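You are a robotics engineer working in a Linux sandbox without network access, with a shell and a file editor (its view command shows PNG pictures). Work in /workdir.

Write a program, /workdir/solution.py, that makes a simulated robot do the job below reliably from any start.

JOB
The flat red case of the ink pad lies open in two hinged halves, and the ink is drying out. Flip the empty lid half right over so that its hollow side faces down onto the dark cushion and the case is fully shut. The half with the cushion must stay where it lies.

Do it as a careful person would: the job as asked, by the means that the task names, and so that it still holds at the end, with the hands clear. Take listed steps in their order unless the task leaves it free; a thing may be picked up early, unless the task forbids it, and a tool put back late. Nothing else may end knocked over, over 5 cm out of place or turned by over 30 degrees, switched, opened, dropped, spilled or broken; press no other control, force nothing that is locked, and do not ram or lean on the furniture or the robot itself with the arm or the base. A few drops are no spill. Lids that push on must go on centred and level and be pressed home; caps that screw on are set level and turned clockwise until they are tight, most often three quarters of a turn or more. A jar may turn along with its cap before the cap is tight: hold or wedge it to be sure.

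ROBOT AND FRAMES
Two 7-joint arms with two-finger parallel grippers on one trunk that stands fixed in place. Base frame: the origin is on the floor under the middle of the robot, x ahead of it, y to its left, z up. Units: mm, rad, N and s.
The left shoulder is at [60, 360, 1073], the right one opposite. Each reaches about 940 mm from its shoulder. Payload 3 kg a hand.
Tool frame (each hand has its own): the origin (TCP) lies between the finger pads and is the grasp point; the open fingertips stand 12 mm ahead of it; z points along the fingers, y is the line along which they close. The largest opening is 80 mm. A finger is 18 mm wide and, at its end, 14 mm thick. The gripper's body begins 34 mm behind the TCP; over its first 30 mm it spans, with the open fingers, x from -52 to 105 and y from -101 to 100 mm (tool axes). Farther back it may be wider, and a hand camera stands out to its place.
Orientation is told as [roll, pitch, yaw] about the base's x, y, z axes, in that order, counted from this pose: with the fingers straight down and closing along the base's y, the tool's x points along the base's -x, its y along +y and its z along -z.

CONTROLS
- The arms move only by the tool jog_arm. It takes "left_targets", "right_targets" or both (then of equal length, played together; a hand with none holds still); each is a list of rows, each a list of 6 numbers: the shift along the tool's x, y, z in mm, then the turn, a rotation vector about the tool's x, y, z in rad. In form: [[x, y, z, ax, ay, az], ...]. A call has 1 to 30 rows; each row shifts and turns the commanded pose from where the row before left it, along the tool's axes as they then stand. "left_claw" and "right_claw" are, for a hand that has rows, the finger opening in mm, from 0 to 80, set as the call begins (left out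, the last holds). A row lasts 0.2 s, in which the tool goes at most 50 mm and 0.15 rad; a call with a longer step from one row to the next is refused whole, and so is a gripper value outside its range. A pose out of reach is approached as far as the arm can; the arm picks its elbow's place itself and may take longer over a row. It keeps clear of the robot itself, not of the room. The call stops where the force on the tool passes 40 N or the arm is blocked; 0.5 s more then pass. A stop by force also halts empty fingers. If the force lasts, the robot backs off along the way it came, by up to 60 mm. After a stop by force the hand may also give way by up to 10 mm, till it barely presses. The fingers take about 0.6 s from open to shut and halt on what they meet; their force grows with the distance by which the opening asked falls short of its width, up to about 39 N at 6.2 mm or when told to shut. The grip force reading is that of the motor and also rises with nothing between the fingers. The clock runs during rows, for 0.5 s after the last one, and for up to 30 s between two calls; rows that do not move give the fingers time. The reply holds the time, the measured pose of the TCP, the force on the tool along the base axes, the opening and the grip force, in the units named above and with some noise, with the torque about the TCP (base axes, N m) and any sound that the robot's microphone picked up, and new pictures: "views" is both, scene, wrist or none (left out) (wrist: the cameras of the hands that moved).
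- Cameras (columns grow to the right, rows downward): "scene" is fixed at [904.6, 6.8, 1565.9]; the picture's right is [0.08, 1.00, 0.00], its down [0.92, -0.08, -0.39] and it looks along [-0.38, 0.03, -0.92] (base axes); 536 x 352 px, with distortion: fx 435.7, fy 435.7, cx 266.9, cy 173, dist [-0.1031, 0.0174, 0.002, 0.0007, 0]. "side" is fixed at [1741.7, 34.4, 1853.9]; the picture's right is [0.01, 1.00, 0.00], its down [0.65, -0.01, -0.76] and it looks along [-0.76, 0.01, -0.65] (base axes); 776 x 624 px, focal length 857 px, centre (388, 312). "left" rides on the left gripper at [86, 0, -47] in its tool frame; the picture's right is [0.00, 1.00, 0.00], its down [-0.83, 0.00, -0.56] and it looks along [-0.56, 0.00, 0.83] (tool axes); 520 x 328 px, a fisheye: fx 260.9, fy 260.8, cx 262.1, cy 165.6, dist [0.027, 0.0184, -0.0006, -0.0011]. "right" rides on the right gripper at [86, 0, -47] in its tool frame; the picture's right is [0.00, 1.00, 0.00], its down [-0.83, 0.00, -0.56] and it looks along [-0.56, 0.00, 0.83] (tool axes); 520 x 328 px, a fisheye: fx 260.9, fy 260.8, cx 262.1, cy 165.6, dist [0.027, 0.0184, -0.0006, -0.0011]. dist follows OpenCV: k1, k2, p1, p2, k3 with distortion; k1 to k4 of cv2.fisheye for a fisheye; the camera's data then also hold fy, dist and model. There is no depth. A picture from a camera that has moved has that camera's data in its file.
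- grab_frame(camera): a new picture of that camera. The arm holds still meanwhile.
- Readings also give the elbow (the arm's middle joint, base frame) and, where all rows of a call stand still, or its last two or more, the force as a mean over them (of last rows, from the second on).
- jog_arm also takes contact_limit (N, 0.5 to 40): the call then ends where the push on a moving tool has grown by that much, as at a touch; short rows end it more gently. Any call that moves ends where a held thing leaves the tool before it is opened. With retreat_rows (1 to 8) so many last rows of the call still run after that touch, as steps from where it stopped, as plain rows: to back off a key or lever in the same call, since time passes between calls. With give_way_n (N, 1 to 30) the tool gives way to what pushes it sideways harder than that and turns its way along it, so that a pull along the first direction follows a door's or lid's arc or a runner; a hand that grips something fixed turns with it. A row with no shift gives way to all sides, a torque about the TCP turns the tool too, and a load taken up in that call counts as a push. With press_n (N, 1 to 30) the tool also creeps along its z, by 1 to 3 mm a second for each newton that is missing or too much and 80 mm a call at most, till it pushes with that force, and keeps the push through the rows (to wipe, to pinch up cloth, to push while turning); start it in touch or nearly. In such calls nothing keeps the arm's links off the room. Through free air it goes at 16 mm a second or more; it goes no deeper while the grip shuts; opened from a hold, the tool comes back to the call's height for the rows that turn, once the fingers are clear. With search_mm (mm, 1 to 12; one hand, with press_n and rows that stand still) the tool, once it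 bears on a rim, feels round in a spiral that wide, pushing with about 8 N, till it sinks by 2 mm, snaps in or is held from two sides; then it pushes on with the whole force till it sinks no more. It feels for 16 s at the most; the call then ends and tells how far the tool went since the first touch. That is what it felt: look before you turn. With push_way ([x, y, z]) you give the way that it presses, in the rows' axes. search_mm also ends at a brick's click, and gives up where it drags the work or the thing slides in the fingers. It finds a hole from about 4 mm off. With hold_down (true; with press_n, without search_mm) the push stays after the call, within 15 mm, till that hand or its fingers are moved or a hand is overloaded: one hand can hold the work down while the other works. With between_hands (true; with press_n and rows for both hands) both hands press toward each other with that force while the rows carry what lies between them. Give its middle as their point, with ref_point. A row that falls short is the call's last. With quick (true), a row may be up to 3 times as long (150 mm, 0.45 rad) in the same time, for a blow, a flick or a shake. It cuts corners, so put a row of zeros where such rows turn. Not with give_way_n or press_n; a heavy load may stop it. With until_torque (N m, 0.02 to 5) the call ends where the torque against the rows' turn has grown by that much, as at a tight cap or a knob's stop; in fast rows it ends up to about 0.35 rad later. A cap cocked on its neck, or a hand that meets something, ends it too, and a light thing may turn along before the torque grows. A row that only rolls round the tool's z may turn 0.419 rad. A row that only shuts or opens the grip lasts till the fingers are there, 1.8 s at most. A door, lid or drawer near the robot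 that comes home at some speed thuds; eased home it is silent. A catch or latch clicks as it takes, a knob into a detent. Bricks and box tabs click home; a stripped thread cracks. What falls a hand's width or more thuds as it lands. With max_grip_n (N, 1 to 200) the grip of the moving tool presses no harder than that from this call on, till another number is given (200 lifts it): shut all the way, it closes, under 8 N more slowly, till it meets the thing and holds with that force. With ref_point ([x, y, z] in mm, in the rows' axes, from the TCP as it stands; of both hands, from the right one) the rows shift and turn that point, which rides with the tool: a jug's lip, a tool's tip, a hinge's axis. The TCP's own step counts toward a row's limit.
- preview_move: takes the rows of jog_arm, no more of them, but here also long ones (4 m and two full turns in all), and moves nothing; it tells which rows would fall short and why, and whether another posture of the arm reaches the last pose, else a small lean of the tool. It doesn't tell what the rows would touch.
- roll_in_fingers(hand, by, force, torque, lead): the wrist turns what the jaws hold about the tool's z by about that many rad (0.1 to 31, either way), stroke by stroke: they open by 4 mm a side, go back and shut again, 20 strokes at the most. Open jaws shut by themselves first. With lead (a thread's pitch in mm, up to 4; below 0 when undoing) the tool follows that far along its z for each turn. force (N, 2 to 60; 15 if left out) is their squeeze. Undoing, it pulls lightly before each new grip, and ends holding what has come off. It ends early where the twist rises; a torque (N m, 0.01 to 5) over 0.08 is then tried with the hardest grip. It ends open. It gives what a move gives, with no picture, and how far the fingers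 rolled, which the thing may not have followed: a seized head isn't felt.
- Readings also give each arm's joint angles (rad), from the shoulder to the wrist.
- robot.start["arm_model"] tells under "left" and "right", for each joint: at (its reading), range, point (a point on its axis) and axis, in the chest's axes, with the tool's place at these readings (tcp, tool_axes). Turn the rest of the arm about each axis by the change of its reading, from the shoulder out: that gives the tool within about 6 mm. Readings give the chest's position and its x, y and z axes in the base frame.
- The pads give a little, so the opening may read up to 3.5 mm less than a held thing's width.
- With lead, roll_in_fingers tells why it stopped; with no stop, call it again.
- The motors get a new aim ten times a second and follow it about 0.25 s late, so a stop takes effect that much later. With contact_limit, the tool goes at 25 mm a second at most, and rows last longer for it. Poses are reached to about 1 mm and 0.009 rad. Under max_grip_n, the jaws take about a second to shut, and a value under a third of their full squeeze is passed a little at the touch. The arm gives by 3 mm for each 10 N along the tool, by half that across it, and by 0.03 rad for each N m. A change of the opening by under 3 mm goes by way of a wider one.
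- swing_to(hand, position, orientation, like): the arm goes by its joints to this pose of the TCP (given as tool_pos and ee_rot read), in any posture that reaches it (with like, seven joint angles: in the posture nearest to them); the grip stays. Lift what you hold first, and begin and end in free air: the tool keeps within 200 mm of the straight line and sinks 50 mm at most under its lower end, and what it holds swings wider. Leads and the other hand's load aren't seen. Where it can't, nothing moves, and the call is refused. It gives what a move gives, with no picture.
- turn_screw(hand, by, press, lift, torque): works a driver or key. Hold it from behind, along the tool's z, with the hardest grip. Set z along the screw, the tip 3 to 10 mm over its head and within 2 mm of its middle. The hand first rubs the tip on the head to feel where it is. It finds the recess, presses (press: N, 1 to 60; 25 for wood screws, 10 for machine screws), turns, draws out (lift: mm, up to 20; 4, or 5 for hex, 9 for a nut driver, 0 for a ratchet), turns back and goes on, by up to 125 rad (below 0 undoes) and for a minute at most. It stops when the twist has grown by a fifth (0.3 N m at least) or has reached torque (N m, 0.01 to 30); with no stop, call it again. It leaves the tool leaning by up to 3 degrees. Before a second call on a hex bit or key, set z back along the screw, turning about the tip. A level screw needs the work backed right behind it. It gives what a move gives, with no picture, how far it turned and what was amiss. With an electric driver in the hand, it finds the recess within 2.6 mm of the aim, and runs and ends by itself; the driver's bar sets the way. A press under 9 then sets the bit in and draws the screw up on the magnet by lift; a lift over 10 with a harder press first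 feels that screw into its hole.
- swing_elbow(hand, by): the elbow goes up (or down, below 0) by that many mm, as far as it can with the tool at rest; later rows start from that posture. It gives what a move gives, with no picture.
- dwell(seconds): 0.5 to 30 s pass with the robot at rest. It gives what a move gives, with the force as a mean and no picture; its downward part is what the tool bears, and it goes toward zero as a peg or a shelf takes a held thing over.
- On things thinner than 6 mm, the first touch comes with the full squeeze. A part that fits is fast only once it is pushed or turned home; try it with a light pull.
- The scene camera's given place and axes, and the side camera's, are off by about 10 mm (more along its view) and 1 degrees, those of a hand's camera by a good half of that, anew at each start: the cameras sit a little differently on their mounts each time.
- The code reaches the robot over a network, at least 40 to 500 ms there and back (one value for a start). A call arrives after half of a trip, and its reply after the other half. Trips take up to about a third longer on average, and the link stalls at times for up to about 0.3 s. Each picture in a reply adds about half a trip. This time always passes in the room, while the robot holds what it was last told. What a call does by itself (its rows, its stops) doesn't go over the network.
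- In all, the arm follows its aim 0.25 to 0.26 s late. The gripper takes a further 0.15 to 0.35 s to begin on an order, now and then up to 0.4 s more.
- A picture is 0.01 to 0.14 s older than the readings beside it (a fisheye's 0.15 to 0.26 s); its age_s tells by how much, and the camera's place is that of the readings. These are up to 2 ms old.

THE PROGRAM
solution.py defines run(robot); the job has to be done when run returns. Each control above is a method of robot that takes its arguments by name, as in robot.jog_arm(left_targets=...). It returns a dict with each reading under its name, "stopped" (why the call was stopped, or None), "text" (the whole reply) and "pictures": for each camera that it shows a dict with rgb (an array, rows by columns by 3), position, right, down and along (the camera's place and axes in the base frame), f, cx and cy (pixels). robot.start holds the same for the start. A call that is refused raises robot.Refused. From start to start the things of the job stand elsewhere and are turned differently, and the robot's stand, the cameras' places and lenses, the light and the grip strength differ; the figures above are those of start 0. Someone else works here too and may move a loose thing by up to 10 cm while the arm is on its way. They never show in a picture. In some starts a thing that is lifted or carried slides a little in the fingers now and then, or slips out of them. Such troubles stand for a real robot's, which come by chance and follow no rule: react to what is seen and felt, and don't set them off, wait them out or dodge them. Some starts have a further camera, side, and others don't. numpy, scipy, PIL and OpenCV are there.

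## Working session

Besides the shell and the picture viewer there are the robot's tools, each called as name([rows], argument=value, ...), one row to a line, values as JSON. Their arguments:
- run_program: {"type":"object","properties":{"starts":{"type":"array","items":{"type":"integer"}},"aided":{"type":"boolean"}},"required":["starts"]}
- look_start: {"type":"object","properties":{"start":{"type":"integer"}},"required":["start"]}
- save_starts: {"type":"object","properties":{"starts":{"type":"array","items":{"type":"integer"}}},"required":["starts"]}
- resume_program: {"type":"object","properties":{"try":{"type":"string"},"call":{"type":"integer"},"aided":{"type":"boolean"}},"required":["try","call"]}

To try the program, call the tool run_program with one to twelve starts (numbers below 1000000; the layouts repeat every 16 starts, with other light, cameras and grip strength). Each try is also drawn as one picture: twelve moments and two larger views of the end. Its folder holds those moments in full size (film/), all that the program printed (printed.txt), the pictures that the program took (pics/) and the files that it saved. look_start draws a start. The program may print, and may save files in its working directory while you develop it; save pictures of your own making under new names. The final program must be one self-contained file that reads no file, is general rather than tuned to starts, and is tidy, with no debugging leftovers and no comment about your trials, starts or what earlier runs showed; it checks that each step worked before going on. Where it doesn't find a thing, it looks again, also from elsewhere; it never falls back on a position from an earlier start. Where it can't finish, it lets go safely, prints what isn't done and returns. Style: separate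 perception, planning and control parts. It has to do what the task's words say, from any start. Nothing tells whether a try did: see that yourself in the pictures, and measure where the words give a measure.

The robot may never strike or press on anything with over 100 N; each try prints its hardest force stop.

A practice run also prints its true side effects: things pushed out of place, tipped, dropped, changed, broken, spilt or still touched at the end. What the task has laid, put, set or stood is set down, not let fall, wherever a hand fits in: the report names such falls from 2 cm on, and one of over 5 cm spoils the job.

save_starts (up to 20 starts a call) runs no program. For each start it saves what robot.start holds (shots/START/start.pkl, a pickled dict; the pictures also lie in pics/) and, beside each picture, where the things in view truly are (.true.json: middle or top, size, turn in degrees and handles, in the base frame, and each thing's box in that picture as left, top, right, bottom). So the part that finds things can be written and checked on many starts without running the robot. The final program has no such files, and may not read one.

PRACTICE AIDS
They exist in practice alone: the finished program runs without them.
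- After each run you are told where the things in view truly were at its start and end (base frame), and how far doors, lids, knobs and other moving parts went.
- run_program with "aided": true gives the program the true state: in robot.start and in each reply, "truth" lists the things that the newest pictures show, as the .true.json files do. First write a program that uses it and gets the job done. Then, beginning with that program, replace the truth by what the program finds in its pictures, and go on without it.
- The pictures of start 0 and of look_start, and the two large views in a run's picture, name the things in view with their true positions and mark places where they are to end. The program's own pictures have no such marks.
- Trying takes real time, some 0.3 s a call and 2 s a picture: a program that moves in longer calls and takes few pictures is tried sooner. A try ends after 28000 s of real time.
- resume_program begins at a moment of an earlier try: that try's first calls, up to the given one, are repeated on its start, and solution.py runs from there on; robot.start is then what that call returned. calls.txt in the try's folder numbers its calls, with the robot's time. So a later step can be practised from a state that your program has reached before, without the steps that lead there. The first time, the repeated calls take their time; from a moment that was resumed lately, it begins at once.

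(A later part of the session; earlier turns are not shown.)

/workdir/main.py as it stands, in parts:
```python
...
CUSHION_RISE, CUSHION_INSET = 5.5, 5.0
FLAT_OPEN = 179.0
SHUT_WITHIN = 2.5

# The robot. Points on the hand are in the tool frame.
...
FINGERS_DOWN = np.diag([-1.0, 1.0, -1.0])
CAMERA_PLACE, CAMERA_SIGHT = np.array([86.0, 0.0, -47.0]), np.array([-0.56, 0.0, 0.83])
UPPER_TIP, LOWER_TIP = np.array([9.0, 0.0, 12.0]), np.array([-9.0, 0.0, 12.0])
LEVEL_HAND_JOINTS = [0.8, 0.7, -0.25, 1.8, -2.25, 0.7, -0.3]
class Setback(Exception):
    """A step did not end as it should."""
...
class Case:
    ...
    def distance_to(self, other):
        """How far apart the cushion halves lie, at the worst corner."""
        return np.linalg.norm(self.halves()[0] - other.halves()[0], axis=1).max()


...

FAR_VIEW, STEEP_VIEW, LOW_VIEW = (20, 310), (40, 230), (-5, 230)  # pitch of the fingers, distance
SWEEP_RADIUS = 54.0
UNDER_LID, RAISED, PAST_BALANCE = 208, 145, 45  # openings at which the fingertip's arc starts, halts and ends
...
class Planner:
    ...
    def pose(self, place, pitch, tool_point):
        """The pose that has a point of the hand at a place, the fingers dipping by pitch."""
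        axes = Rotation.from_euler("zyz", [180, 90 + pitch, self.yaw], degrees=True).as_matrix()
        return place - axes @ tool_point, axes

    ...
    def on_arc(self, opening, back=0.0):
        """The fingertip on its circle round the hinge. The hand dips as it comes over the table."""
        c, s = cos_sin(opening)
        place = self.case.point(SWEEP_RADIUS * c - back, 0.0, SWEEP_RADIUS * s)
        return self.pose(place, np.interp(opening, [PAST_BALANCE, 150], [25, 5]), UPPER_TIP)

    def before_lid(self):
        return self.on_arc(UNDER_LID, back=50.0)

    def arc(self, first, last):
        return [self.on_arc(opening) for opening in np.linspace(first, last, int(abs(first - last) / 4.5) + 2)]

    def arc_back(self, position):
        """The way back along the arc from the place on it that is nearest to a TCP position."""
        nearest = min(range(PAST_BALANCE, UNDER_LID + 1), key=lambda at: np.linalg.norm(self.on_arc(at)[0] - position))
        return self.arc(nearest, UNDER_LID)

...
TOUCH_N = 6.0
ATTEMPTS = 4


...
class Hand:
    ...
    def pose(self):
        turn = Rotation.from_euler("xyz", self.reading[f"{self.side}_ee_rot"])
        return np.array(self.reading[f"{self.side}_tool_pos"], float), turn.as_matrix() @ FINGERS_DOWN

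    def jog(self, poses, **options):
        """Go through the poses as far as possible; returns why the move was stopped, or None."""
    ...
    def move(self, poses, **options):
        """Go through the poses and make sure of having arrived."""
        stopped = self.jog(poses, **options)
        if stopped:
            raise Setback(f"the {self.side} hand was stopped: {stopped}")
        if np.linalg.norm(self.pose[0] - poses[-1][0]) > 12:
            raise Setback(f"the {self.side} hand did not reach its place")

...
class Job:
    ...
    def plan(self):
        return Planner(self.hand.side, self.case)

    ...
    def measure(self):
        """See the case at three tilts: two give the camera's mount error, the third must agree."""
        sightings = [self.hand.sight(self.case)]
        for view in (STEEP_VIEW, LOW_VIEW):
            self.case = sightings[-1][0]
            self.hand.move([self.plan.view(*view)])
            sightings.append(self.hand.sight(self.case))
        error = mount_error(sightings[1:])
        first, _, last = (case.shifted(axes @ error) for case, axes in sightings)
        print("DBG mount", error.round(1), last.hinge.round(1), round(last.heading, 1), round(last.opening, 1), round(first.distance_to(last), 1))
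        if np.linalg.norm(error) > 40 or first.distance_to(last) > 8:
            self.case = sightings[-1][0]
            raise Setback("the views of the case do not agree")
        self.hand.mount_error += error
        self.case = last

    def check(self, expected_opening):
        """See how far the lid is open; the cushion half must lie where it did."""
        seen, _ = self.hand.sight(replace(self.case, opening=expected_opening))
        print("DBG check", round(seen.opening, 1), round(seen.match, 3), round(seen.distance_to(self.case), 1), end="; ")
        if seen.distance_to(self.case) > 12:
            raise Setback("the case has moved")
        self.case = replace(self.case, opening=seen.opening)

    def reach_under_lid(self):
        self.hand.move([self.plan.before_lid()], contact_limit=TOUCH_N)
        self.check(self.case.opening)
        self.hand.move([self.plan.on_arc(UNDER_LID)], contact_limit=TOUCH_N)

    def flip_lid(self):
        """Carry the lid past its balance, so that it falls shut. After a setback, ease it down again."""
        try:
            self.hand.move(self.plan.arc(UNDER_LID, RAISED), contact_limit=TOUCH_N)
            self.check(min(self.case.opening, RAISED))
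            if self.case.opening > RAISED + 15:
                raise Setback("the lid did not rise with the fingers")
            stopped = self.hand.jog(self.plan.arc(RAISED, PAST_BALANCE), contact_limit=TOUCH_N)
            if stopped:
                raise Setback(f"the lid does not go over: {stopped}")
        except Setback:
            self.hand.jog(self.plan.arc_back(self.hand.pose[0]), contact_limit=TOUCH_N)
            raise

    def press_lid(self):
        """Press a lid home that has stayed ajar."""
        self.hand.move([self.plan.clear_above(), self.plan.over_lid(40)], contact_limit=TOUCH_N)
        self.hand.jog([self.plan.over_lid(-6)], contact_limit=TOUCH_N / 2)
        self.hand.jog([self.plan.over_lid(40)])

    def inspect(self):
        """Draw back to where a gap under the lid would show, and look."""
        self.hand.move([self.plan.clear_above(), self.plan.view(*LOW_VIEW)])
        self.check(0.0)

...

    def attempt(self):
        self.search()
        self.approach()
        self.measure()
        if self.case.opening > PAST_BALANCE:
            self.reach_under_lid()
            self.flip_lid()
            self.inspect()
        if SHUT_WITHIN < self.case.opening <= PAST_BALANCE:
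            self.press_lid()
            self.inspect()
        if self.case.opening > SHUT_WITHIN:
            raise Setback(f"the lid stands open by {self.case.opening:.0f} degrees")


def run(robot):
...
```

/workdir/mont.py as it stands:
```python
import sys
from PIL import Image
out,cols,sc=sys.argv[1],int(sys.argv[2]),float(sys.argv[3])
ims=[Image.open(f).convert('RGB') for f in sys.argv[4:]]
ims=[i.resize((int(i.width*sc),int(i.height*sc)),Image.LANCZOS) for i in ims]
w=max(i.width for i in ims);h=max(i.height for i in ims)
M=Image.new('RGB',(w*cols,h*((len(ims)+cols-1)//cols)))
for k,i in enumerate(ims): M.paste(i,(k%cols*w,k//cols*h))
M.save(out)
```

View /tmp/m.png

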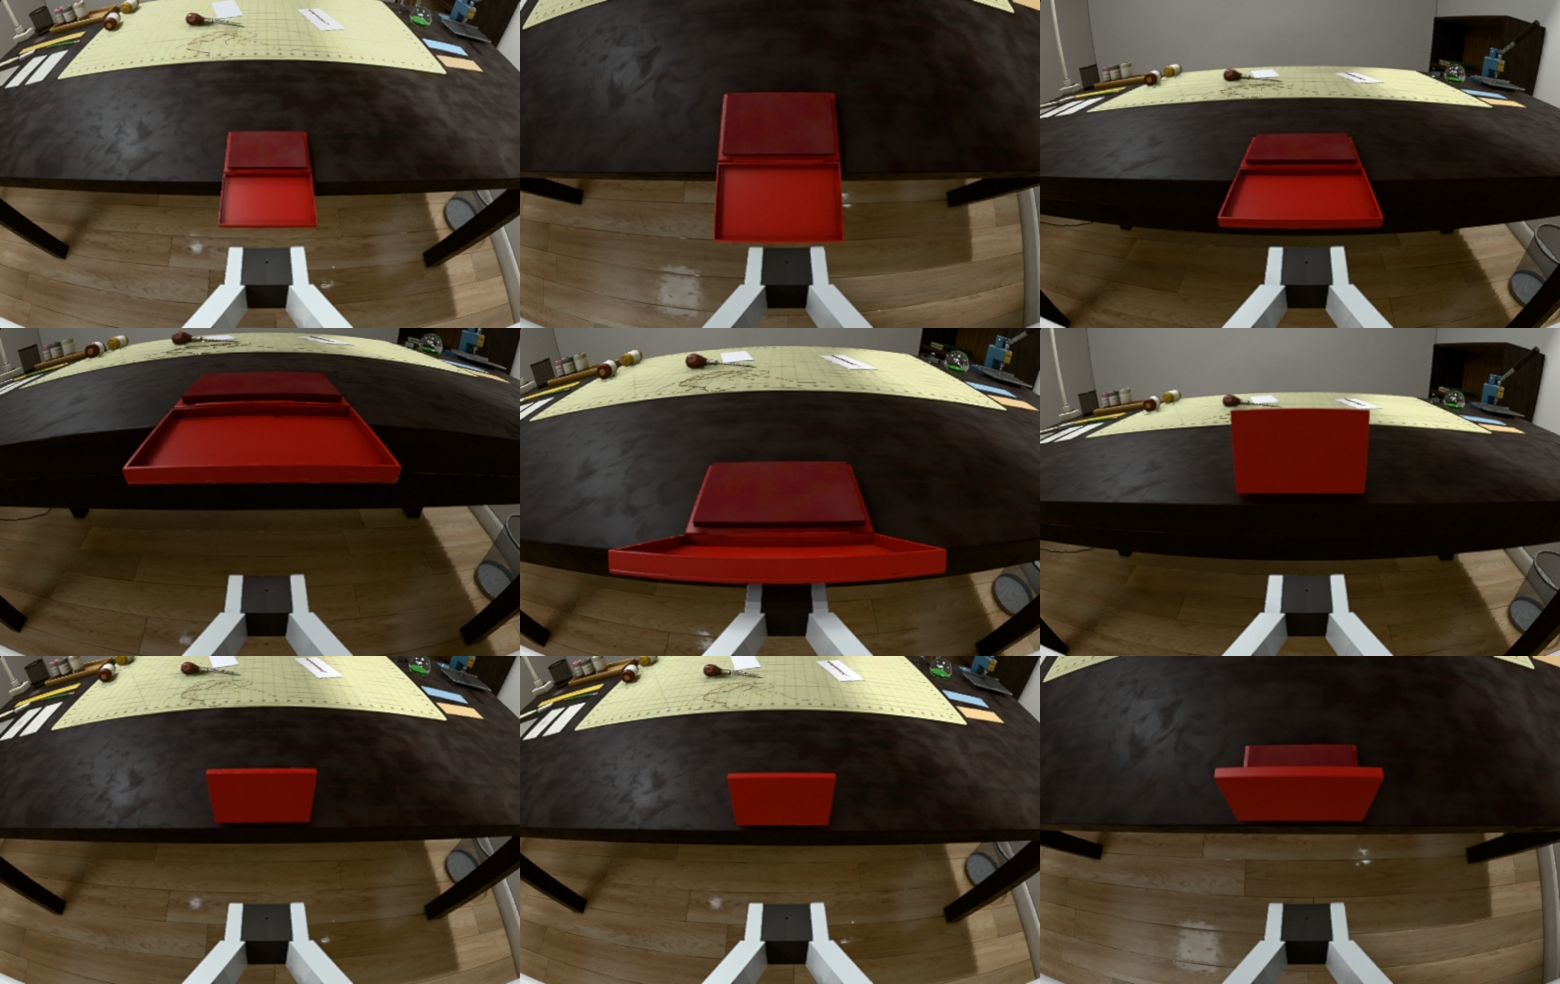

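```bash
cd /workdir && python3 - <<'E'
s=open('main.py').read()
def rep(a,b):
    global s
    assert s.count(a)==1,a
    s=s.replace(a,b)
rep('''        self.measure()
        if self.case.opening > PAST_BALANCE:
            self.reach_under_lid()
            self.flip_lid()
            self.inspect()
        if SHUT_WITHIN < self.case.opening <= PAST_BALANCE:
            self.press_lid()
            self.inspect()
        if self.case.opening > SHUT_WITHIN:
            raise Setback(f"the lid stands open by {self.case.opening:.0f} degrees")
''','''        self.measure()
        for _ in range(STROKES):
            if self.case.opening > PAST_BALANCE:
                self.reach_under_lid()
                self.flip_lid()
            elif self.case.opening > SHUT_WITHIN:
                self.press_lid()
            self.inspect()
            if self.case.opening <= SHUT_WITHIN:
                return
        raise Setback(f"the lid stands open by {self.case.opening:.0f} degrees")
''')
rep('''    def attempt(self):
''','''    def attempt(self):
        """Find and measure the case, then work on its lid until it is seen to be shut."""
''')
rep('''ATTEMPTS = 4
''','''ATTEMPTS, STROKES = 4, 3
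''')
rep('first.distance_to(last) > 8:','first.distance_to(last) > 10:')
rep('''    def before_lid(self):
        return self.on_arc(UNDER_LID, back=50.0)
''','''    def way_in(self):
        """From before the lid's edge to under the lid, in short steps so that a touch is soft."""
        return [self.on_arc(UNDER_LID, back) for back in np.linspace(50.0, 0.0, 21)]
''')
rep('''        self.hand.move([self.plan.before_lid()], contact_limit=TOUCH_N)
        self.check(self.case.opening)
        self.hand.move([self.plan.on_arc(UNDER_LID)], contact_limit=TOUCH_N)
''','''        before_lid, *entry = self.plan.way_in()
        self.hand.move([before_lid], contact_limit=TOUCH_N)
        self.check(self.case.opening)
        self.hand.move(entry, contact_limit=TOUCH_N)
''')
open('main.py','w').write(s)
E
cat main.py harness.py > solution.py; python3 -c "import ast;ast.parse(open('solution.py').read())"
```

```text
(no output)
```

run_program(starts=[12,4,13,0,3], aided=true)

```text
start 12: the program ran to its end; ended at 106 s after 56 calls; force stops 0; side effects: none; picture: runs/013_start12/film.png
truly, at the start (base frame, mm): ink pad lid middle [763.0, 50.0, 762.0], turned to 179.0 degrees (shut 0.0, open 179.0); ink pad middle [835.0, 50.0, 767.0], turned 90.0 degrees
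truly, at the end (base frame, mm): ink pad lid middle [798.0, 50.0, 804.0], turned to 82.3 degrees (shut 0.0, open 179.0); ink pad middle [836.0, 50.0, 767.0], turned 90.0 degrees
truly, parts that move: ink pad lid turns from 0 (shut) to 179 (open) degrees: 179 at the start, 82.3 to 179 on the way, 82.3 at the end
lid left standing
DBG mount [0.  3.8 4.5] [800.   46.4 765. ] -0.1 179.0 1.8
DBG check 179.0 0.983 2.1; DBG check 138.3 0.985 1.4; DBG check 92.0 0.965 8.7; Setback: the left camera does not show the case
DBG mount [ 0.1 -9.  -6.6] [805.4  46.4 775.1] 1.0 91.2 6.2
Setback: the left camera does not show the case
DBG mount [-0.  -0.3  3. ] [805.9  46.7 773.4] 1.3 89.7 5.7
Setback: the left camera does not show the case
DBG mount [ 0.   0.4 -2. ] [805.4  45.7 774.8] 0.6 91.0 5.7
Setback: the left camera does not show the case
Not done: the ink pad's lid is not shut, or could not be seen to be.

start 4: the program ran to its end; ended at 101 s after 58 calls; force stops 0; side effects: ink pad was pushed out of place; picture: runs/013_start4/film.png
truly, at the start (base frame, mm): ink pad lid middle [713.0, -50.0, 762.0], turned to 179.0 degrees (shut 0.0, open 179.0); ink pad middle [785.0, -50.0, 767.0], turned 90.0 degrees
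truly, at the end (base frame, mm): ink pad lid middle [781.0, -52.0, 762.0], turned to 179.0 degrees (shut 0.0, open 179.0); ink pad middle [853.0, -51.0, 767.0], turned 90.0 degrees
truly, parts that move: ink pad lid turns from 0 (shut) to 179 (open) degrees: 179 at the start, 179 to 179 on the way, 179 at the end
pushed in 70
after push [([781.0, -52.0, 762.0], None, 179.0)]
DBG mount [ 0.  -4.3 -2.4] [816.7 -49.9 767.9] 0.4 179.0 3.9
DBG check 179.0 0.979 1.8; Setback: the right hand was stopped: stopped in row 11 (right hand): the force on the tool changed by as much as was asked; the commanded pose now lies on the row's line, as far along as the tool got
DBG mount [-0.   0.1  0.7] [817.  -49.6 767.9] 0.5 179.0 1.3
DBG check 179.0 0.987 2.0; Setback: the right hand was stopped: stopped in row 10 (right hand): the force on the tool changed by as much as was asked; the commanded pose now lies on the row's line, as far along as the tool got
DBG mount [-0.  -0.2 -1.2] [816.3 -50.2 768.2] 0.4 179.0 1.9
DBG check 179.0 0.986 1.8; Setback: the right hand was stopped: stopped in row 11 (right hand): the force on the tool changed by as much as was asked; the commanded pose now lies on the row's line, as far along as the tool got
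DBG mount [-0.   0.5  0.6] [816.3 -49.9 767.5] 0.5 179.0 2.1
DBG check 179.0 0.982 1.5; Setback: the right hand was stopped: stopped in row 10 (right hand): the force on the tool changed by as much as was asked; the commanded pose now lies on the row's line, as far along as the tool got
Not done: the ink pad's lid is not shut, or could not be seen to be.

start 13: the program ran to its end; ended at 53 s after 22 calls; force stops 0; side effects: none; picture: runs/013_start13/film.png
truly, at the start (base frame, mm): ink pad lid middle [813.0, 0.0, 762.0], turned to 179.0 degrees (shut 0.0, open 179.0); ink pad middle [885.0, 0.0, 767.0], turned 90.0 degrees
truly, at the end (base frame, mm): ink pad lid middle [886.0, 0.0, 774.0], turned to -0.0 degrees (shut 0.0, open 179.0); ink pad middle [886.0, 0.0, 767.0], turned 90.0 degrees
truly, parts that move: ink pad lid turns from 0 (shut) to 179 (open) degrees: 179 at the start, -0 to 179 on the way, -0 at the end
false ajar
DBG mount [ 0.1  8.1 -2.1] [846.4  -1.4 763.7] -0.1 179.0 2.1
DBG check 179.0 0.983 2.4; DBG check 143.5 0.977 3.8; DBG check 1.2 0.983 3.3; DBG check 1.2 0.981 2.3; The ink pad is shut.

start 0: the program ran to its end; ended at 55 s after 27 calls; force stops 0; side effects: none; picture: runs/013_start0/film.png
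truly, at the start (base frame, mm): ink pad lid middle [713.0, 0.0, 762.0], turned to 179.0 degrees (shut 0.0, open 179.0); ink pad middle [785.0, 0.0, 767.0], turned 90.0 degrees
truly, at the end (base frame, mm): ink pad lid middle [819.0, -1.0, 774.0], turned to -0.0 degrees (shut 0.0, open 179.0); ink pad middle [819.0, -1.0, 767.0], turned 90.0 degrees
truly, parts that move: ink pad lid turns from 0 (shut) to 179 (open) degrees: 179 at the start, -0 to 179 on the way, -0 at the end
pushed in 30
after push [([746.0, -1.0, 762.0], None, 179.0)]
DBG mount [ 0.  -2.6 -3.4] [782.5  -1.3 765. ] 1.2 179.0 2.4
DBG check 179.0 0.984 2.0; DBG check 138.8 0.987 3.1; DBG check 0.7 0.974 3.8; The ink pad is shut.

start 3: the program ran to its end; ended at 61 s after 32 calls; force stops 0; side effects: none; picture: runs/013_start3/film.png
truly, at the start (base frame, mm): ink pad lid middle [713.0, -50.0, 762.0], turned to 179.0 degrees (shut 0.0, open 179.0); ink pad middle [785.0, -50.0, 767.0], turned 90.0 degrees
truly, at the end (base frame, mm): ink pad lid middle [786.0, -50.0, 774.0], turned to -0.0 degrees (shut 0.0, open 179.0); ink pad middle [786.0, -50.0, 767.0], turned 90.0 degrees
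truly, parts that move: ink pad lid turns from 0 (shut) to 179 (open) degrees: 179 at the start, -0 to 179 on the way, -0 at the end
moved after entry check
DBG mount [0.1 7.6 7.1] [ 747.4 -143.7  764.5] 0.5 179.0 3.1
DBG check 182.0 0.957 6.8; DBG check 181.0 0.977 95.2; Setback: the case has moved
DBG mount [ 0.1  3.9 -6.3] [742.3 -50.4 769.7] -0.1 182.0 2.3
DBG check 180.3 0.986 5.8; DBG check 141.7 0.978 4.9; DBG check 1.0 0.98 5.7; The ink pad is shut.
```

```bash
cd /workdir && python3 - <<'E'
s=open('main.py').read()
def rep(a,b):
    global s
    assert s.count(a)==1,a
    s=s.replace(a,b)
rep('''        """Carry the lid past its balance, so that it falls shut. After a setback, ease it down again."""
        try:
            self.hand.move(self.plan.arc(UNDER_LID, RAISED), contact_limit=TOUCH_N)
            self.check(min(self.case.opening, RAISED))
            if self.case.opening > RAISED + 15:
                raise Setback("the lid did not rise with the fingers")
            stopped = self.hand.jog(self.plan.arc(RAISED, PAST_BALANCE), contact_limit=TOUCH_N)
            if stopped:
                raise Setback(f"the lid does not go over: {stopped}")
        except Setback:
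            self.hand.jog(self.plan.arc_back(self.hand.pose[0]), contact_limit=TOUCH_N)
            raise
''','''        """Raise the lid from below and tip it over. After a setback, ease it down again."""
        try:
            self.hand.move(self.plan.arc(UNDER_LID, RAISED), contact_limit=TOUCH_N)
            self.check(RAISED)
            if self.case.opening > RAISED + 15:
                raise Setback("the lid did not rise with the fingers")
            self.tip_lid()
        except Setback:
            self.hand.jog(self.plan.arc_back(self.hand.pose[0]), contact_limit=TOUCH_N)
            raise

    def tip_lid(self):
        """Carry a raised lid past its balance, so that it falls shut."""
        self.hand.move(self.plan.arc(RAISED, PAST_BALANCE), contact_limit=TOUCH_N)
''')
rep('''            if self.case.opening > PAST_BALANCE:
                self.reach_under_lid()
                self.flip_lid()
            elif''','''            if self.case.opening > UPRIGHT:
                self.reach_under_lid()
                self.flip_lid()
            elif self.case.opening > PAST_BALANCE:
                self.tip_lid()
            elif''')
rep('''FLAT_OPEN = 179.0
SHUT_WITHIN = 2.5
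''','''FLAT_OPEN, UPRIGHT, SHUT_WITHIN = 179.0, 120.0, 2.5  # openings of the lid
''')
open('main.py','w').write(s)
E
cat main.py harness.py > solution.py; python3 -c "import ast;ast.parse(open('solution.py').read())"
```

```text
(no output)
```

run_program(starts=[12,7,2,9], aided=true)

```text
start 12: the program ran to its end; ended at 47 s after 20 calls; force stops 0; side effects: none; picture: runs/014_start12/film.png
truly, at the start (base frame, mm): ink pad lid middle [763.0, 50.0, 762.0], turned to 179.0 degrees (shut 0.0, open 179.0); ink pad middle [835.0, 50.0, 767.0], turned 90.0 degrees
truly, at the end (base frame, mm): ink pad lid middle [836.0, 50.0, 774.0], turned to -0.0 degrees (shut 0.0, open 179.0); ink pad middle [836.0, 50.0, 767.0], turned 90.0 degrees
truly, parts that move: ink pad lid turns from 0 (shut) to 179 (open) degrees: 179 at the start, -0 to 179 on the way, -0 at the end
lid left standing
DBG mount [0.  2.1 2.7] [799.3  46.5 766.8] -0.1 179.0 1.5
DBG check 179.0 0.983 2.1; DBG check 137.9 0.982 2.2; DBG check 92.2 0.968 8.7; DBG check 0.1 0.98 1.4; The ink pad is shut.

start 7: the program ran to its end; ended at 64 s after 33 calls; force stops 0; side effects: none; picture: runs/014_start7/film.png
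truly, at the start (base frame, mm): ink pad lid middle [763.0, -50.0, 762.0], turned to 179.0 degrees (shut 0.0, open 179.0); ink pad middle [835.0, -50.0, 767.0], turned 90.0 degrees
truly, at the end (base frame, mm): ink pad lid middle [836.0, -50.0, 774.0], turned to -0.0 degrees (shut 0.0, open 179.0); ink pad middle [836.0, -50.0, 767.0], turned 90.0 degrees
truly, parts that move: ink pad lid turns from 0 (shut) to 179 (open) degrees: 179 at the start, -0 to 179 on the way, -0 at the end
blind midway
DBG mount [-0.1  2.9 13.8] [800.9 -46.3 764.8] 0.4 179.0 1.6
DBG check 179.0 0.986 1.5; Setback: the right camera does not show the case
DBG mount [ 0.  -0.2 -0.8] [800.2 -45.5 765.8] 0.4 179.0 1.4
DBG check 179.0 0.984 1.5; DBG check 138.0 0.989 2.1; DBG check 0.9 0.98 2.2; The ink pad is shut.

start 2: the program ran to its end; ended at 48 s after 28 calls; force stops 0; side effects: none; picture: runs/014_start2/film.png
truly, at the start (base frame, mm): ink pad lid middle [763.0, -50.0, 762.0], turned to 179.0 degrees (shut 0.0, open 179.0); ink pad middle [835.0, -50.0, 767.0], turned 90.0 degrees
truly, at the end (base frame, mm): ink pad lid middle [836.0, -50.0, 774.0], turned to -0.0 degrees (shut 0.0, open 179.0); ink pad middle [836.0, -50.0, 767.0], turned 90.0 degrees
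truly, parts that move: ink pad lid turns from 0 (shut) to 179 (open) degrees: 179 at the start, -0 to 179 on the way, -0 at the end
moved before entry
DBG mount [ 0.  -3.7  1.3] [ 770.1 -113.7  765.4] -0.2 179.0 2.0
DBG check 179.0 0.982 66.8; Setback: the case has moved
DBG mount [ 0.  -0.1 -0.8] [800.2 -52.3 766.5] -0.1 179.0 0.7
DBG check 179.0 0.984 2.5; DBG check 137.2 0.98 2.6; DBG check 0.4 0.982 1.2; The ink pad is shut.

start 9: the program ran to its end; ended at 59 s after 27 calls; force stops 0; side effects: none; picture: runs/014_start9/film.png
truly, at the start (base frame, mm): ink pad lid middle [713.0, 0.0, 762.0], turned to 179.0 degrees (shut 0.0, open 179.0); ink pad middle [785.0, 0.0, 767.0], turned 90.0 degrees
truly, at the end (base frame, mm): ink pad lid middle [810.0, -14.0, 774.0], turned to -0.0 degrees (shut 0.0, open 179.0); ink pad middle [810.0, -14.0, 767.0], turned 82.0 degrees
truly, parts that move: ink pad lid turns from 0 (shut) to 179 (open) degrees: 179 at the start, -0 to 179 on the way, -0 at the end
turned
after push [([738.0, -3.0, 762.0], None, 179.0)]
DBG mount [-0.1  0.5 22.3] [770.   -9.9 767. ] -7.9 179.0 1.4
DBG check 179.0 0.985 2.1; DBG check 139.6 0.985 2.2; DBG check 0.4 0.983 1.7; The ink pad is shut.
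```

```bash
cd /workdir && grep -v '"DBG' main.py > solution.py && python3 -m pyflakes solution.py 2>&1 | head; awk 'length>120{print FILENAME": "FNR}' solution.py; grep -n -i "dbg\|truth\|open(" solution.py; sed -n 395,530p solution.py
```

```text
python3.13: No module named pyflakes
                yield take_picture(self.robot, side)
            hand.move([aside_pose(side)])

    def search(self):
        """Find roughly where the case lies."""
        for picture in self.pictures():
            case = find_case(picture, self.case)
            if case is not None:
                self.case = case
                return
        raise Setback("the case is not to be seen")

    def leave(self):
        """Send the working hand aside, in the posture that it started in."""
        if self.hand is not None:
            self.hand.swing(aside_pose(self.hand.side), self.robot.start[f"{self.hand.side}_joint angles"])
            self.hand = None

    def approach(self):
        """Bring the nearer hand before the case, the other one out of its way."""
        side = nearer_side(self.case)
        if self.hand is not None and self.hand.side != side and abs(self.case.hinge[1]) > 25:
            self.leave()
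        if self.hand is None:
            other = next(name for name in SIDES if name != side)
            self.hands[other].move([aside_pose(other)])
        hand = self.hand or self.hands[side]
        hand.swing(Planner(hand.side, self.case).view(*FAR_VIEW), LEVEL_HAND_JOINTS)
        self.hand = hand
        hand.shut_fingers()

    def measure(self):
        """See the case at three tilts: two give the camera's mount error, the third must agree."""
        sightings = [self.hand.sight(self.case)]
        for view in (STEEP_VIEW, LOW_VIEW):
            self.case = sightings[-1][0]
            self.hand.move([self.plan.view(*view)])
            sightings.append(self.hand.sight(self.case))
        error = mount_error(sightings[1:])
        first, _, last = (case.shifted(axes @ error) for case, axes in sightings)
        if np.linalg.norm(error) > 40 or first.distance_to(last) > 10:
            self.case = sightings[-1][0]
            raise Setback("the views of the case do not agree")
        self.hand.mount_error += error
        self.case = last

    def check(self, expected_opening):
        """See how far the lid is open; the cushion half must lie where it did."""
        seen, _ = self.hand.sight(replace(self.case, opening=expected_opening))
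        if seen.distance_to(self.case) > 12:
            raise Setback("the case has moved")
        self.case = replace(self.case, opening=seen.opening)

    def reach_under_lid(self):
        before_lid, *entry = self.plan.way_in()
        self.hand.move([before_lid], contact_limit=TOUCH_N)
        self.check(self.case.opening)
        self.hand.move(entry, contact_limit=TOUCH_N)

    def flip_lid(self):
        """Raise the lid from below and tip it over. After a setback, ease it down again."""
        try:
            self.hand.move(self.plan.arc(UNDER_LID, RAISED), contact_limit=TOUCH_N)
            self.check(RAISED)
            if self.case.opening > RAISED + 15:
                raise Setback("the lid did not rise with the fingers")
            self.tip_lid()
        except Setback:
            self.hand.jog(self.plan.arc_back(self.hand.pose[0]), contact_limit=TOUCH_N)
            raise

    def tip_lid(self):
        """Carry a raised lid past its balance, so that it falls shut."""
        self.hand.move(self.plan.arc(RAISED, PAST_BALANCE), contact_limit=TOUCH_N)

    def press_lid(self):
        """Press a lid home that has stayed ajar."""
        self.hand.move([self.plan.clear_above(), self.plan.over_lid(40)], contact_limit=TOUCH_N)
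        self.hand.jog([self.plan.over_lid(-6)], contact_limit=TOUCH_N / 2)
        self.hand.jog([self.plan.over_lid(40)])

    def inspect(self):
        """Draw back to where a gap under the lid would show, and look."""
        self.hand.move([self.plan.clear_above(), self.plan.view(*LOW_VIEW)])
        self.check(0.0)

    def back_away(self):
        if self.hand is not None:
            self.hand.jog(self.plan.way_out(self.hand.pose))

    def attempt(self):
        """Find and measure the case, then work on its lid until it is seen to be shut."""
        self.search()
        self.approach()
        self.measure()
        for _ in range(STROKES):
            if self.case.opening > UPRIGHT:
                self.reach_under_lid()
                self.flip_lid()
            elif self.case.opening > PAST_BALANCE:
                self.tip_lid()
            elif self.case.opening > SHUT_WITHIN:
                self.press_lid()
            self.inspect()
            if self.case.opening <= SHUT_WITHIN:
                return
        raise Setback(f"the lid stands open by {self.case.opening:.0f} degrees")


def run(robot):
    job = Job(robot)
    for _ in range(ATTEMPTS):
        try:
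            job.attempt()
        except (Setback, robot.Refused) as reason:
            print(f"Setback: {reason}")
            job.back_away()
        else:
            job.back_away()
            print("The ink pad is shut.")
            return
    print("Not done: the ink pad's lid is not shut, or could not be seen to be.")
```

run_program(starts=[300,301,302,303,304,305,306,307,308,309,310,311])

```text
start 300: the program ran to its end; ended at 36 s after 17 calls; force stops 0; side effects: none; picture: runs/015_start300/film.png
truly, at the start (base frame, mm): ink pad lid middle [763.0, 50.0, 762.0], turned to 179.0 degrees (shut 0.0, open 179.0); ink pad middle [835.0, 50.0, 767.0], turned 90.0 degrees
truly, at the end (base frame, mm): ink pad lid middle [836.0, 50.0, 774.0], turned to -0.0 degrees (shut 0.0, open 179.0); ink pad middle [836.0, 50.0, 767.0], turned 90.0 degrees
truly, parts that move: ink pad lid turns from 0 (shut) to 179 (open) degrees: 179 at the start, -0 to 179 on the way, -0 at the end
The ink pad is shut.

start 301: the program ran to its end; ended at 38 s after 17 calls; force stops 0; side effects: none; picture: runs/015_start301/film.png
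truly, at the start (base frame, mm): ink pad lid middle [813.0, 0.0, 762.0], turned to 179.0 degrees (shut 0.0, open 179.0)
truly, at the end (base frame, mm): ink pad lid middle [886.0, 0.0, 774.0], turned to -0.0 degrees (shut 0.0, open 179.0); ink pad middle [886.0, 0.0, 767.0], turned 90.0 degrees
truly, parts that move: ink pad lid turns from 0 (shut) to 179 (open) degrees: 179 at the start, -0 to 179 on the way, -0 at the end
The ink pad is shut.

start 302: the program ran to its end; ended at 35 s after 17 calls; force stops 0; side effects: none; picture: runs/015_start302/film.png
truly, at the start (base frame, mm): ink pad lid middle [813.0, 50.0, 762.0], turned to 179.0 degrees (shut 0.0, open 179.0); ink pad middle [885.0, 50.0, 767.0], turned 90.0 degrees
truly, at the end (base frame, mm): ink pad lid middle [885.0, 50.0, 774.0], turned to -0.0 degrees (shut 0.0, open 179.0); ink pad middle [885.0, 50.0, 767.0], turned 90.0 degrees
truly, parts that move: ink pad lid turns from 0 (shut) to 179 (open) degrees: 179 at the start, -0 to 179 on the way, -0 at the end
The ink pad is shut.

start 303: the program ran to its end; ended at 43 s after 17 calls; force stops 0; side effects: none; picture: runs/015_start303/film.png
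truly, at the start (base frame, mm): ink pad lid middle [763.0, 0.0, 762.0], turned to 179.0 degrees (shut 0.0, open 179.0); ink pad middle [835.0, 0.0, 767.0], turned 90.0 degrees
truly, at the end (base frame, mm): ink pad lid middle [836.0, 0.0, 774.0], turned to -0.0 degrees (shut 0.0, open 179.0); ink pad middle [836.0, 0.0, 767.0], turned 90.0 degrees
truly, parts that move: ink pad lid turns from 0 (shut) to 179 (open) degrees: 179 at the start, -0 to 179 on the way, -0 at the end
The ink pad is shut.

start 304: the program ran to its end; ended at 42 s after 17 calls; force stops 0; side effects: none; picture: runs/015_start304/film.png
truly, at the start (base frame, mm): ink pad lid middle [713.0, 0.0, 762.0], turned to 179.0 degrees (shut 0.0, open 179.0); ink pad middle [785.0, 0.0, 767.0], turned 90.0 degrees
truly, at the end (base frame, mm): ink pad lid middle [786.0, 0.0, 774.0], turned to -0.0 degrees (shut 0.0, open 179.0); ink pad middle [786.0, 0.0, 767.0], turned 90.0 degrees
truly, parts that move: ink pad lid turns from 0 (shut) to 179 (open) degrees: 179 at the start, -0 to 179 on the way, -0 at the end
The ink pad is shut.

start 305: the program ran to its end; ended at 38 s after 17 calls; force stops 0; side effects: none; picture: runs/015_start305/film.png
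truly, at the start (base frame, mm): ink pad lid middle [713.0, -50.0, 762.0], turned to 179.0 degrees (shut 0.0, open 179.0); ink pad middle [785.0, -50.0, 767.0], turned 90.0 degrees
truly, at the end (base frame, mm): ink pad lid middle [786.0, -50.0, 774.0], turned to -0.0 degrees (shut 0.0, open 179.0); ink pad middle [786.0, -50.0, 767.0], turned 90.0 degrees
truly, parts that move: ink pad lid turns from 0 (shut) to 179 (open) degrees: 179 at the start, -0 to 179 on the way, -0 at the end
The ink pad is shut.

start 306: the program ran to its end; ended at 36 s after 17 calls; force stops 0; side effects: none; picture: runs/015_start306/film.png
truly, at the start (base frame, mm): ink pad lid middle [763.0, -50.0, 762.0], turned to 179.0 degrees (shut 0.0, open 179.0); ink pad middle [835.0, -50.0, 767.0], turned 90.0 degrees
truly, at the end (base frame, mm): ink pad lid middle [836.0, -50.0, 774.0], turned to -0.0 degrees (shut 0.0, open 179.0); ink pad middle [836.0, -50.0, 767.0], turned 90.0 degrees
truly, parts that move: ink pad lid turns from 0 (shut) to 179 (open) degrees: 179 at the start, -0 to 179 on the way, -0 at the end
The ink pad is shut.

start 307: the program ran to its end; ended at 48 s after 25 calls; force stops 0; side effects: none; picture: runs/015_start307/film.png
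truly, at the start (base frame, mm): ink pad lid middle [713.0, -50.0, 762.0], turned to 179.0 degrees (shut 0.0, open 179.0); ink pad middle [785.0, -50.0, 767.0], turned 90.0 degrees
truly, at the end (base frame, mm): ink pad lid middle [786.0, -50.0, 774.0], turned to -0.0 degrees (shut 0.0, open 179.0); ink pad middle [786.0, -50.0, 767.0], turned 90.0 degrees
truly, parts that move: ink pad lid turns from 0 (shut) to 179 (open) degrees: 179 at the start, -0 to 179 on the way, -0 at the end
Setback: the right camera does not show the case
The ink pad is shut.

start 308: the program ran to its end; ended at 36 s after 17 calls; force stops 0; side effects: none; picture: runs/015_start308/film.png
truly, at the start (base frame, mm): ink pad lid middle [713.0, -50.0, 762.0], turned to 179.0 degrees (shut 0.0, open 179.0); ink pad middle [785.0, -50.0, 767.0], turned 90.0 degrees
truly, at the end (base frame, mm): ink pad lid middle [786.0, -50.0, 774.0], turned to -0.0 degrees (shut 0.0, open 179.0); ink pad middle [786.0, -50.0, 767.0], turned 90.0 degrees
truly, parts that move: ink pad lid turns from 0 (shut) to 179 (open) degrees: 179 at the start, -0 to 179 on the way, -0 at the end
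The ink pad is shut.

start 309: the program ran to its end; ended at 34 s after 17 calls; force stops 0; side effects: none; picture: runs/015_start309/film.png
truly, at the start (base frame, mm): ink pad lid middle [763.0, 50.0, 762.0], turned to 179.0 degrees (shut 0.0, open 179.0); ink pad middle [835.0, 50.0, 767.0], turned 90.0 degrees
truly, at the end (base frame, mm): ink pad lid middle [835.0, 50.0, 774.0], turned to -0.0 degrees (shut 0.0, open 179.0); ink pad middle [835.0, 50.0, 767.0], turned 90.0 degrees
truly, parts that move: ink pad lid turns from 0 (shut) to 179 (open) degrees: 179 at the start, -0 to 179 on the way, -0 at the end
The ink pad is shut.

start 310: the program ran to its end; ended at 36 s after 17 calls; force stops 0; side effects: none; picture: runs/015_start310/film.png
truly, at the start (base frame, mm): ink pad lid middle [763.0, -50.0, 762.0], turned to 179.0 degrees (shut 0.0, open 179.0); ink pad middle [835.0, -50.0, 767.0], turned 90.0 degrees
truly, at the end (base frame, mm): ink pad lid middle [836.0, -50.0, 774.0], turned to -0.0 degrees (shut 0.0, open 179.0); ink pad middle [836.0, -50.0, 767.0], turned 90.0 degrees
truly, parts that move: ink pad lid turns from 0 (shut) to 179 (open) degrees: 179 at the start, -0 to 179 on the way, -0 at the end
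The ink pad is shut.

start 311: the program ran to its end; ended at 34 s after 17 calls; force stops 0; side effects: none; picture: runs/015_start311/film.png
truly, at the start (base frame, mm): ink pad lid middle [763.0, -50.0, 762.0], turned to 179.0 degrees (shut 0.0, open 179.0)
truly, at the end (base frame, mm): ink pad lid middle [836.0, -50.0, 774.0], turned to -0.0 degrees (shut 0.0, open 179.0); ink pad middle [836.0, -50.0, 767.0], turned 90.0 degrees
truly, parts that move: ink pad lid turns from 0 (shut) to 179 (open) degrees: 179 at the start, -0 to 179 on the way, -0 at the end
The ink pad is shut.
```

```bash
cd /workdir && cat runs/015_start307/calls.txt; ls runs/015_start307/pics/*.png; python3 mont.py /tmp/m.png 3 1 $(ls runs/015_start307/pics/*right.png | sed -n 2,13p)
```

```text
1 2.7 s jog_arm
2 6.5 s swing_to
3 8.5 s jog_arm
4 8.6 s grab_frame
5 10.0 s jog_arm
6 10.1 s grab_frame
7 12.2 s grab_frame
8 16.1 s jog_arm
9 16.1 s grab_frame
10 17.1 s swing_to
11 18.3 s jog_arm
12 18.4 s grab_frame
13 20.2 s jog_arm
14 20.3 s grab_frame
15 25.2 s jog_arm
16 25.2 s grab_frame
17 28.4 s jog_arm
18 28.5 s grab_frame
19 33.2 s jog_arm
20 37.0 s jog_arm
21 37.1 s grab_frame
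22 42.6 s jog_arm
23 45.0 s jog_arm
24 45.0 s grab_frame
25 47.5 s jog_arm
runs/015_start307/pics/000_left.png
runs/015_start307/pics/000_right.png
runs/015_start307/pics/000_scene.png
runs/015_start307/pics/000_side.png
runs/015_start307/pics/005_right.png
runs/015_start307/pics/007_right.png
runs/015_start307/pics/008_right.png
runs/015_start307/pics/011_right.png
runs/015_start307/pics/015_right.png
runs/015_start307/pics/017_right.png
runs/015_start307/pics/020_right.png
runs/015_start307/pics/022_right.png
runs/015_start307/pics/026_right.png
runs/015_start307/pics/030_right.png
```

View /tmp/m.png

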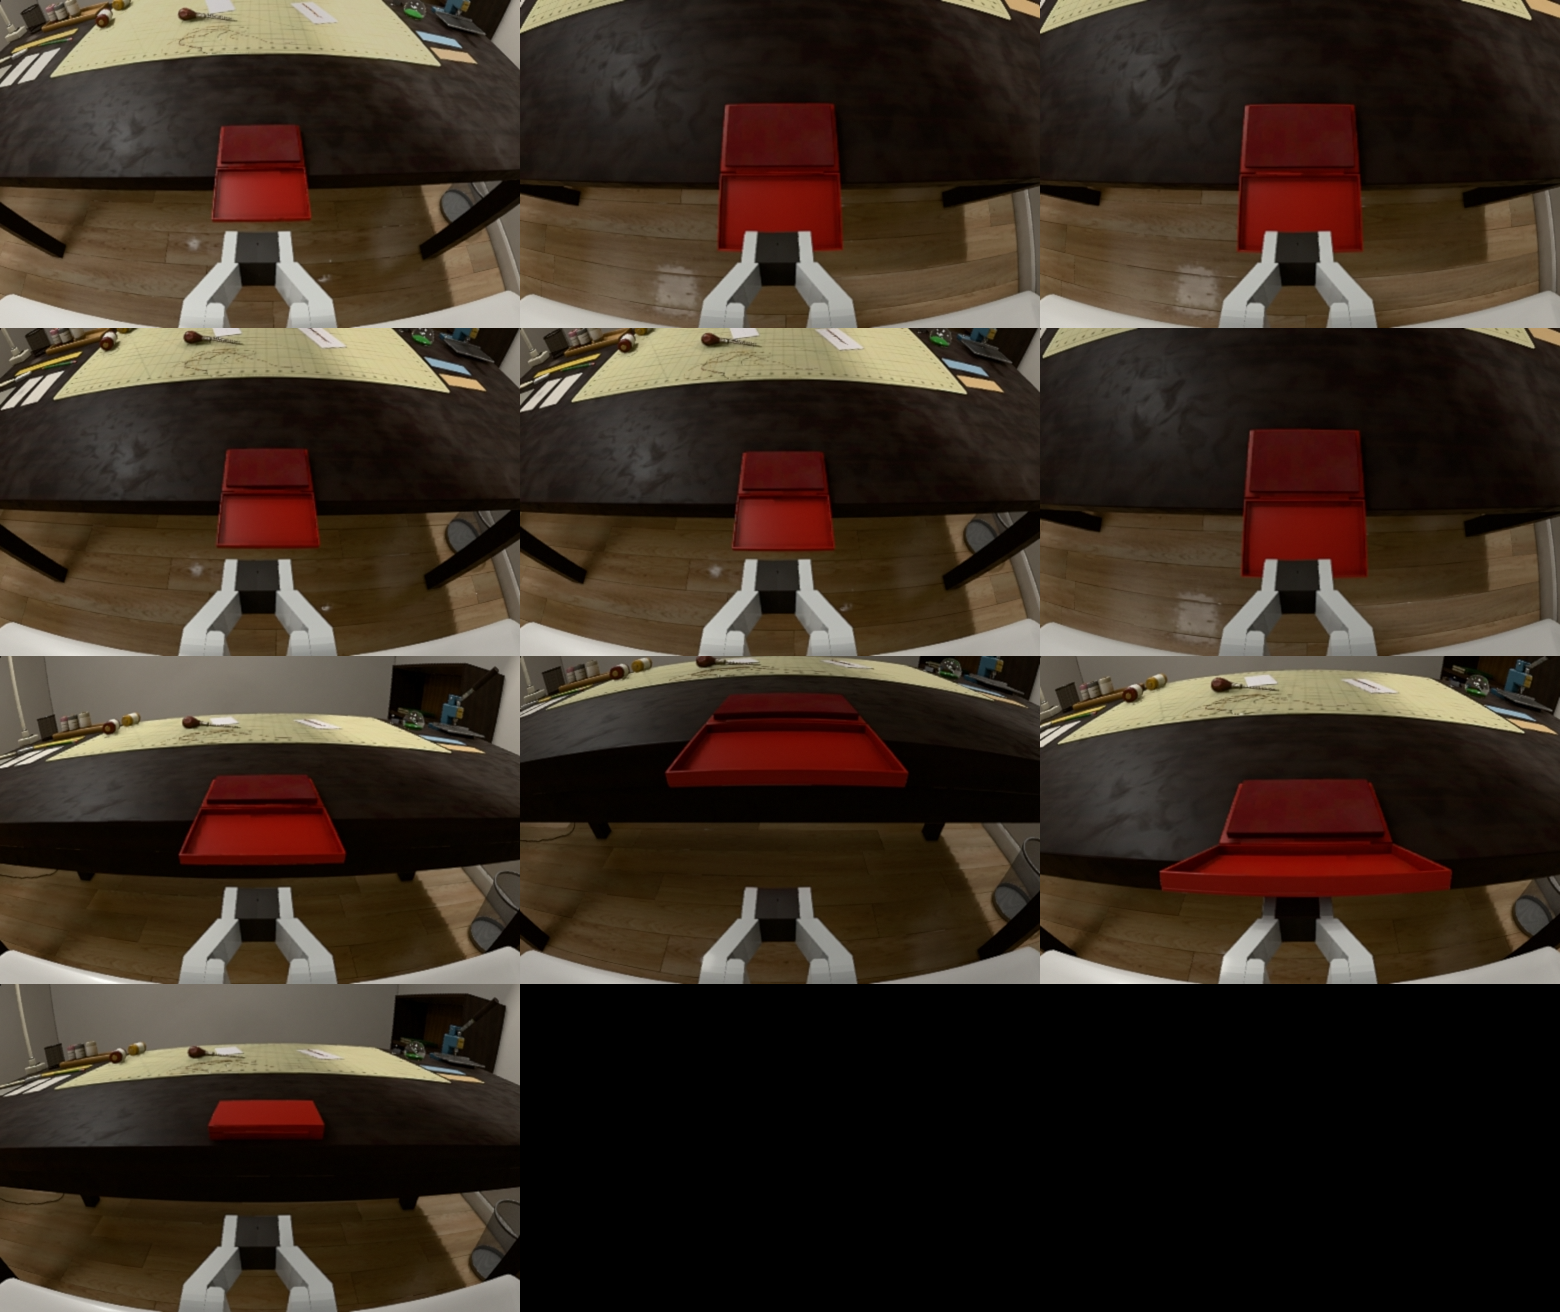

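```bash
cd /workdir && cat > margins.py <<'E'
import sys, glob, cv2, numpy as np
res={}
for d in sorted(sum((glob.glob(p) for p in sys.argv[1:]),[])):
    fs=[f for f in sorted(glob.glob(d+'/pics/*.png')) if '/000_' not in f]
    if len(fs)!=6: print('skip',d,len(fs)); continue
    for k,f in enumerate(fs):
        im=cv2.imread(f)[...,::-1].astype(np.float32)
        r,g,b=cv2.GaussianBlur(im,(0,0),.7).transpose(2,0,1)
        red=r-g-np.abs(g-b); m=(red>0.21*max(np.percentile(red,99.9),60)).astype(np.uint8)
        m=cv2.morphologyEx(m,cv2.MORPH_CLOSE,np.ones((5,5),np.uint8))
        c=max(cv2.findContours(m,cv2.RETR_EXTERNAL,cv2.CHAIN_APPROX_NONE)[0],key=cv2.contourArea)
        x,y,w,h=cv2.boundingRect(c)
        if k==2:
            pass
        white=(im.min(axis=2)>110)[215:300,215:310]
        tip=215+np.argmax(white.sum(axis=1)>8)
        res.setdefault(k,[]).append((y,tip-(y+h),x,520-x-w))
for k,v in res.items():
    v=np.array(v); print(['far','steep','low','before','raised','shut'][k],len(v),'top',v[:,0].min(),v[:,0].max(),'gap to tips',v[:,1].min(),v[:,1].max(),'sides',v[:,2:].min())
E
python3 margins.py 'runs/015_*' 'runs/010_*'
```

```text
skip runs/015_start307 10
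far 23 top 106 146 gap to tips 4 43 sides 187
steep 23 top 89 100 gap to tips -15 29 sides 188
low 23 top 120 140 gap to tips 9 43 sides 167
before 23 top 32 53 gap to tips 84 107 sides 99
raised 23 top 122 163 gap to tips -65 30 sides 67
shut 23 top 114 133 gap to tips 70 94 sides 190
```

```bash
cd /workdir && python3 - <<'E'
s=open('main.py').read()
def rep(a,b):
    global s
    assert s.count(a)==1,a
    s=s.replace(a,b)
rep('''CAMERA_PLACE, CAMERA_SIGHT = np.array([86.0, 0.0, -47.0]), np.array([-0.56, 0.0, 0.83])
''','''CAMERA_PLACE = np.array([86.0, 0.0, -47.0])
CAMERA_SIGHT = np.array([-0.44, 0.0, 0.90])  # above the picture's middle, clear of the fingers
''')
rep('(20, 310), (40, 230), (-5, 230)','(28, 310), (48, 230), (3, 230)')
open('main.py','w').write(s)
E
cp main.py solution.py
```

```text
(no output)
```

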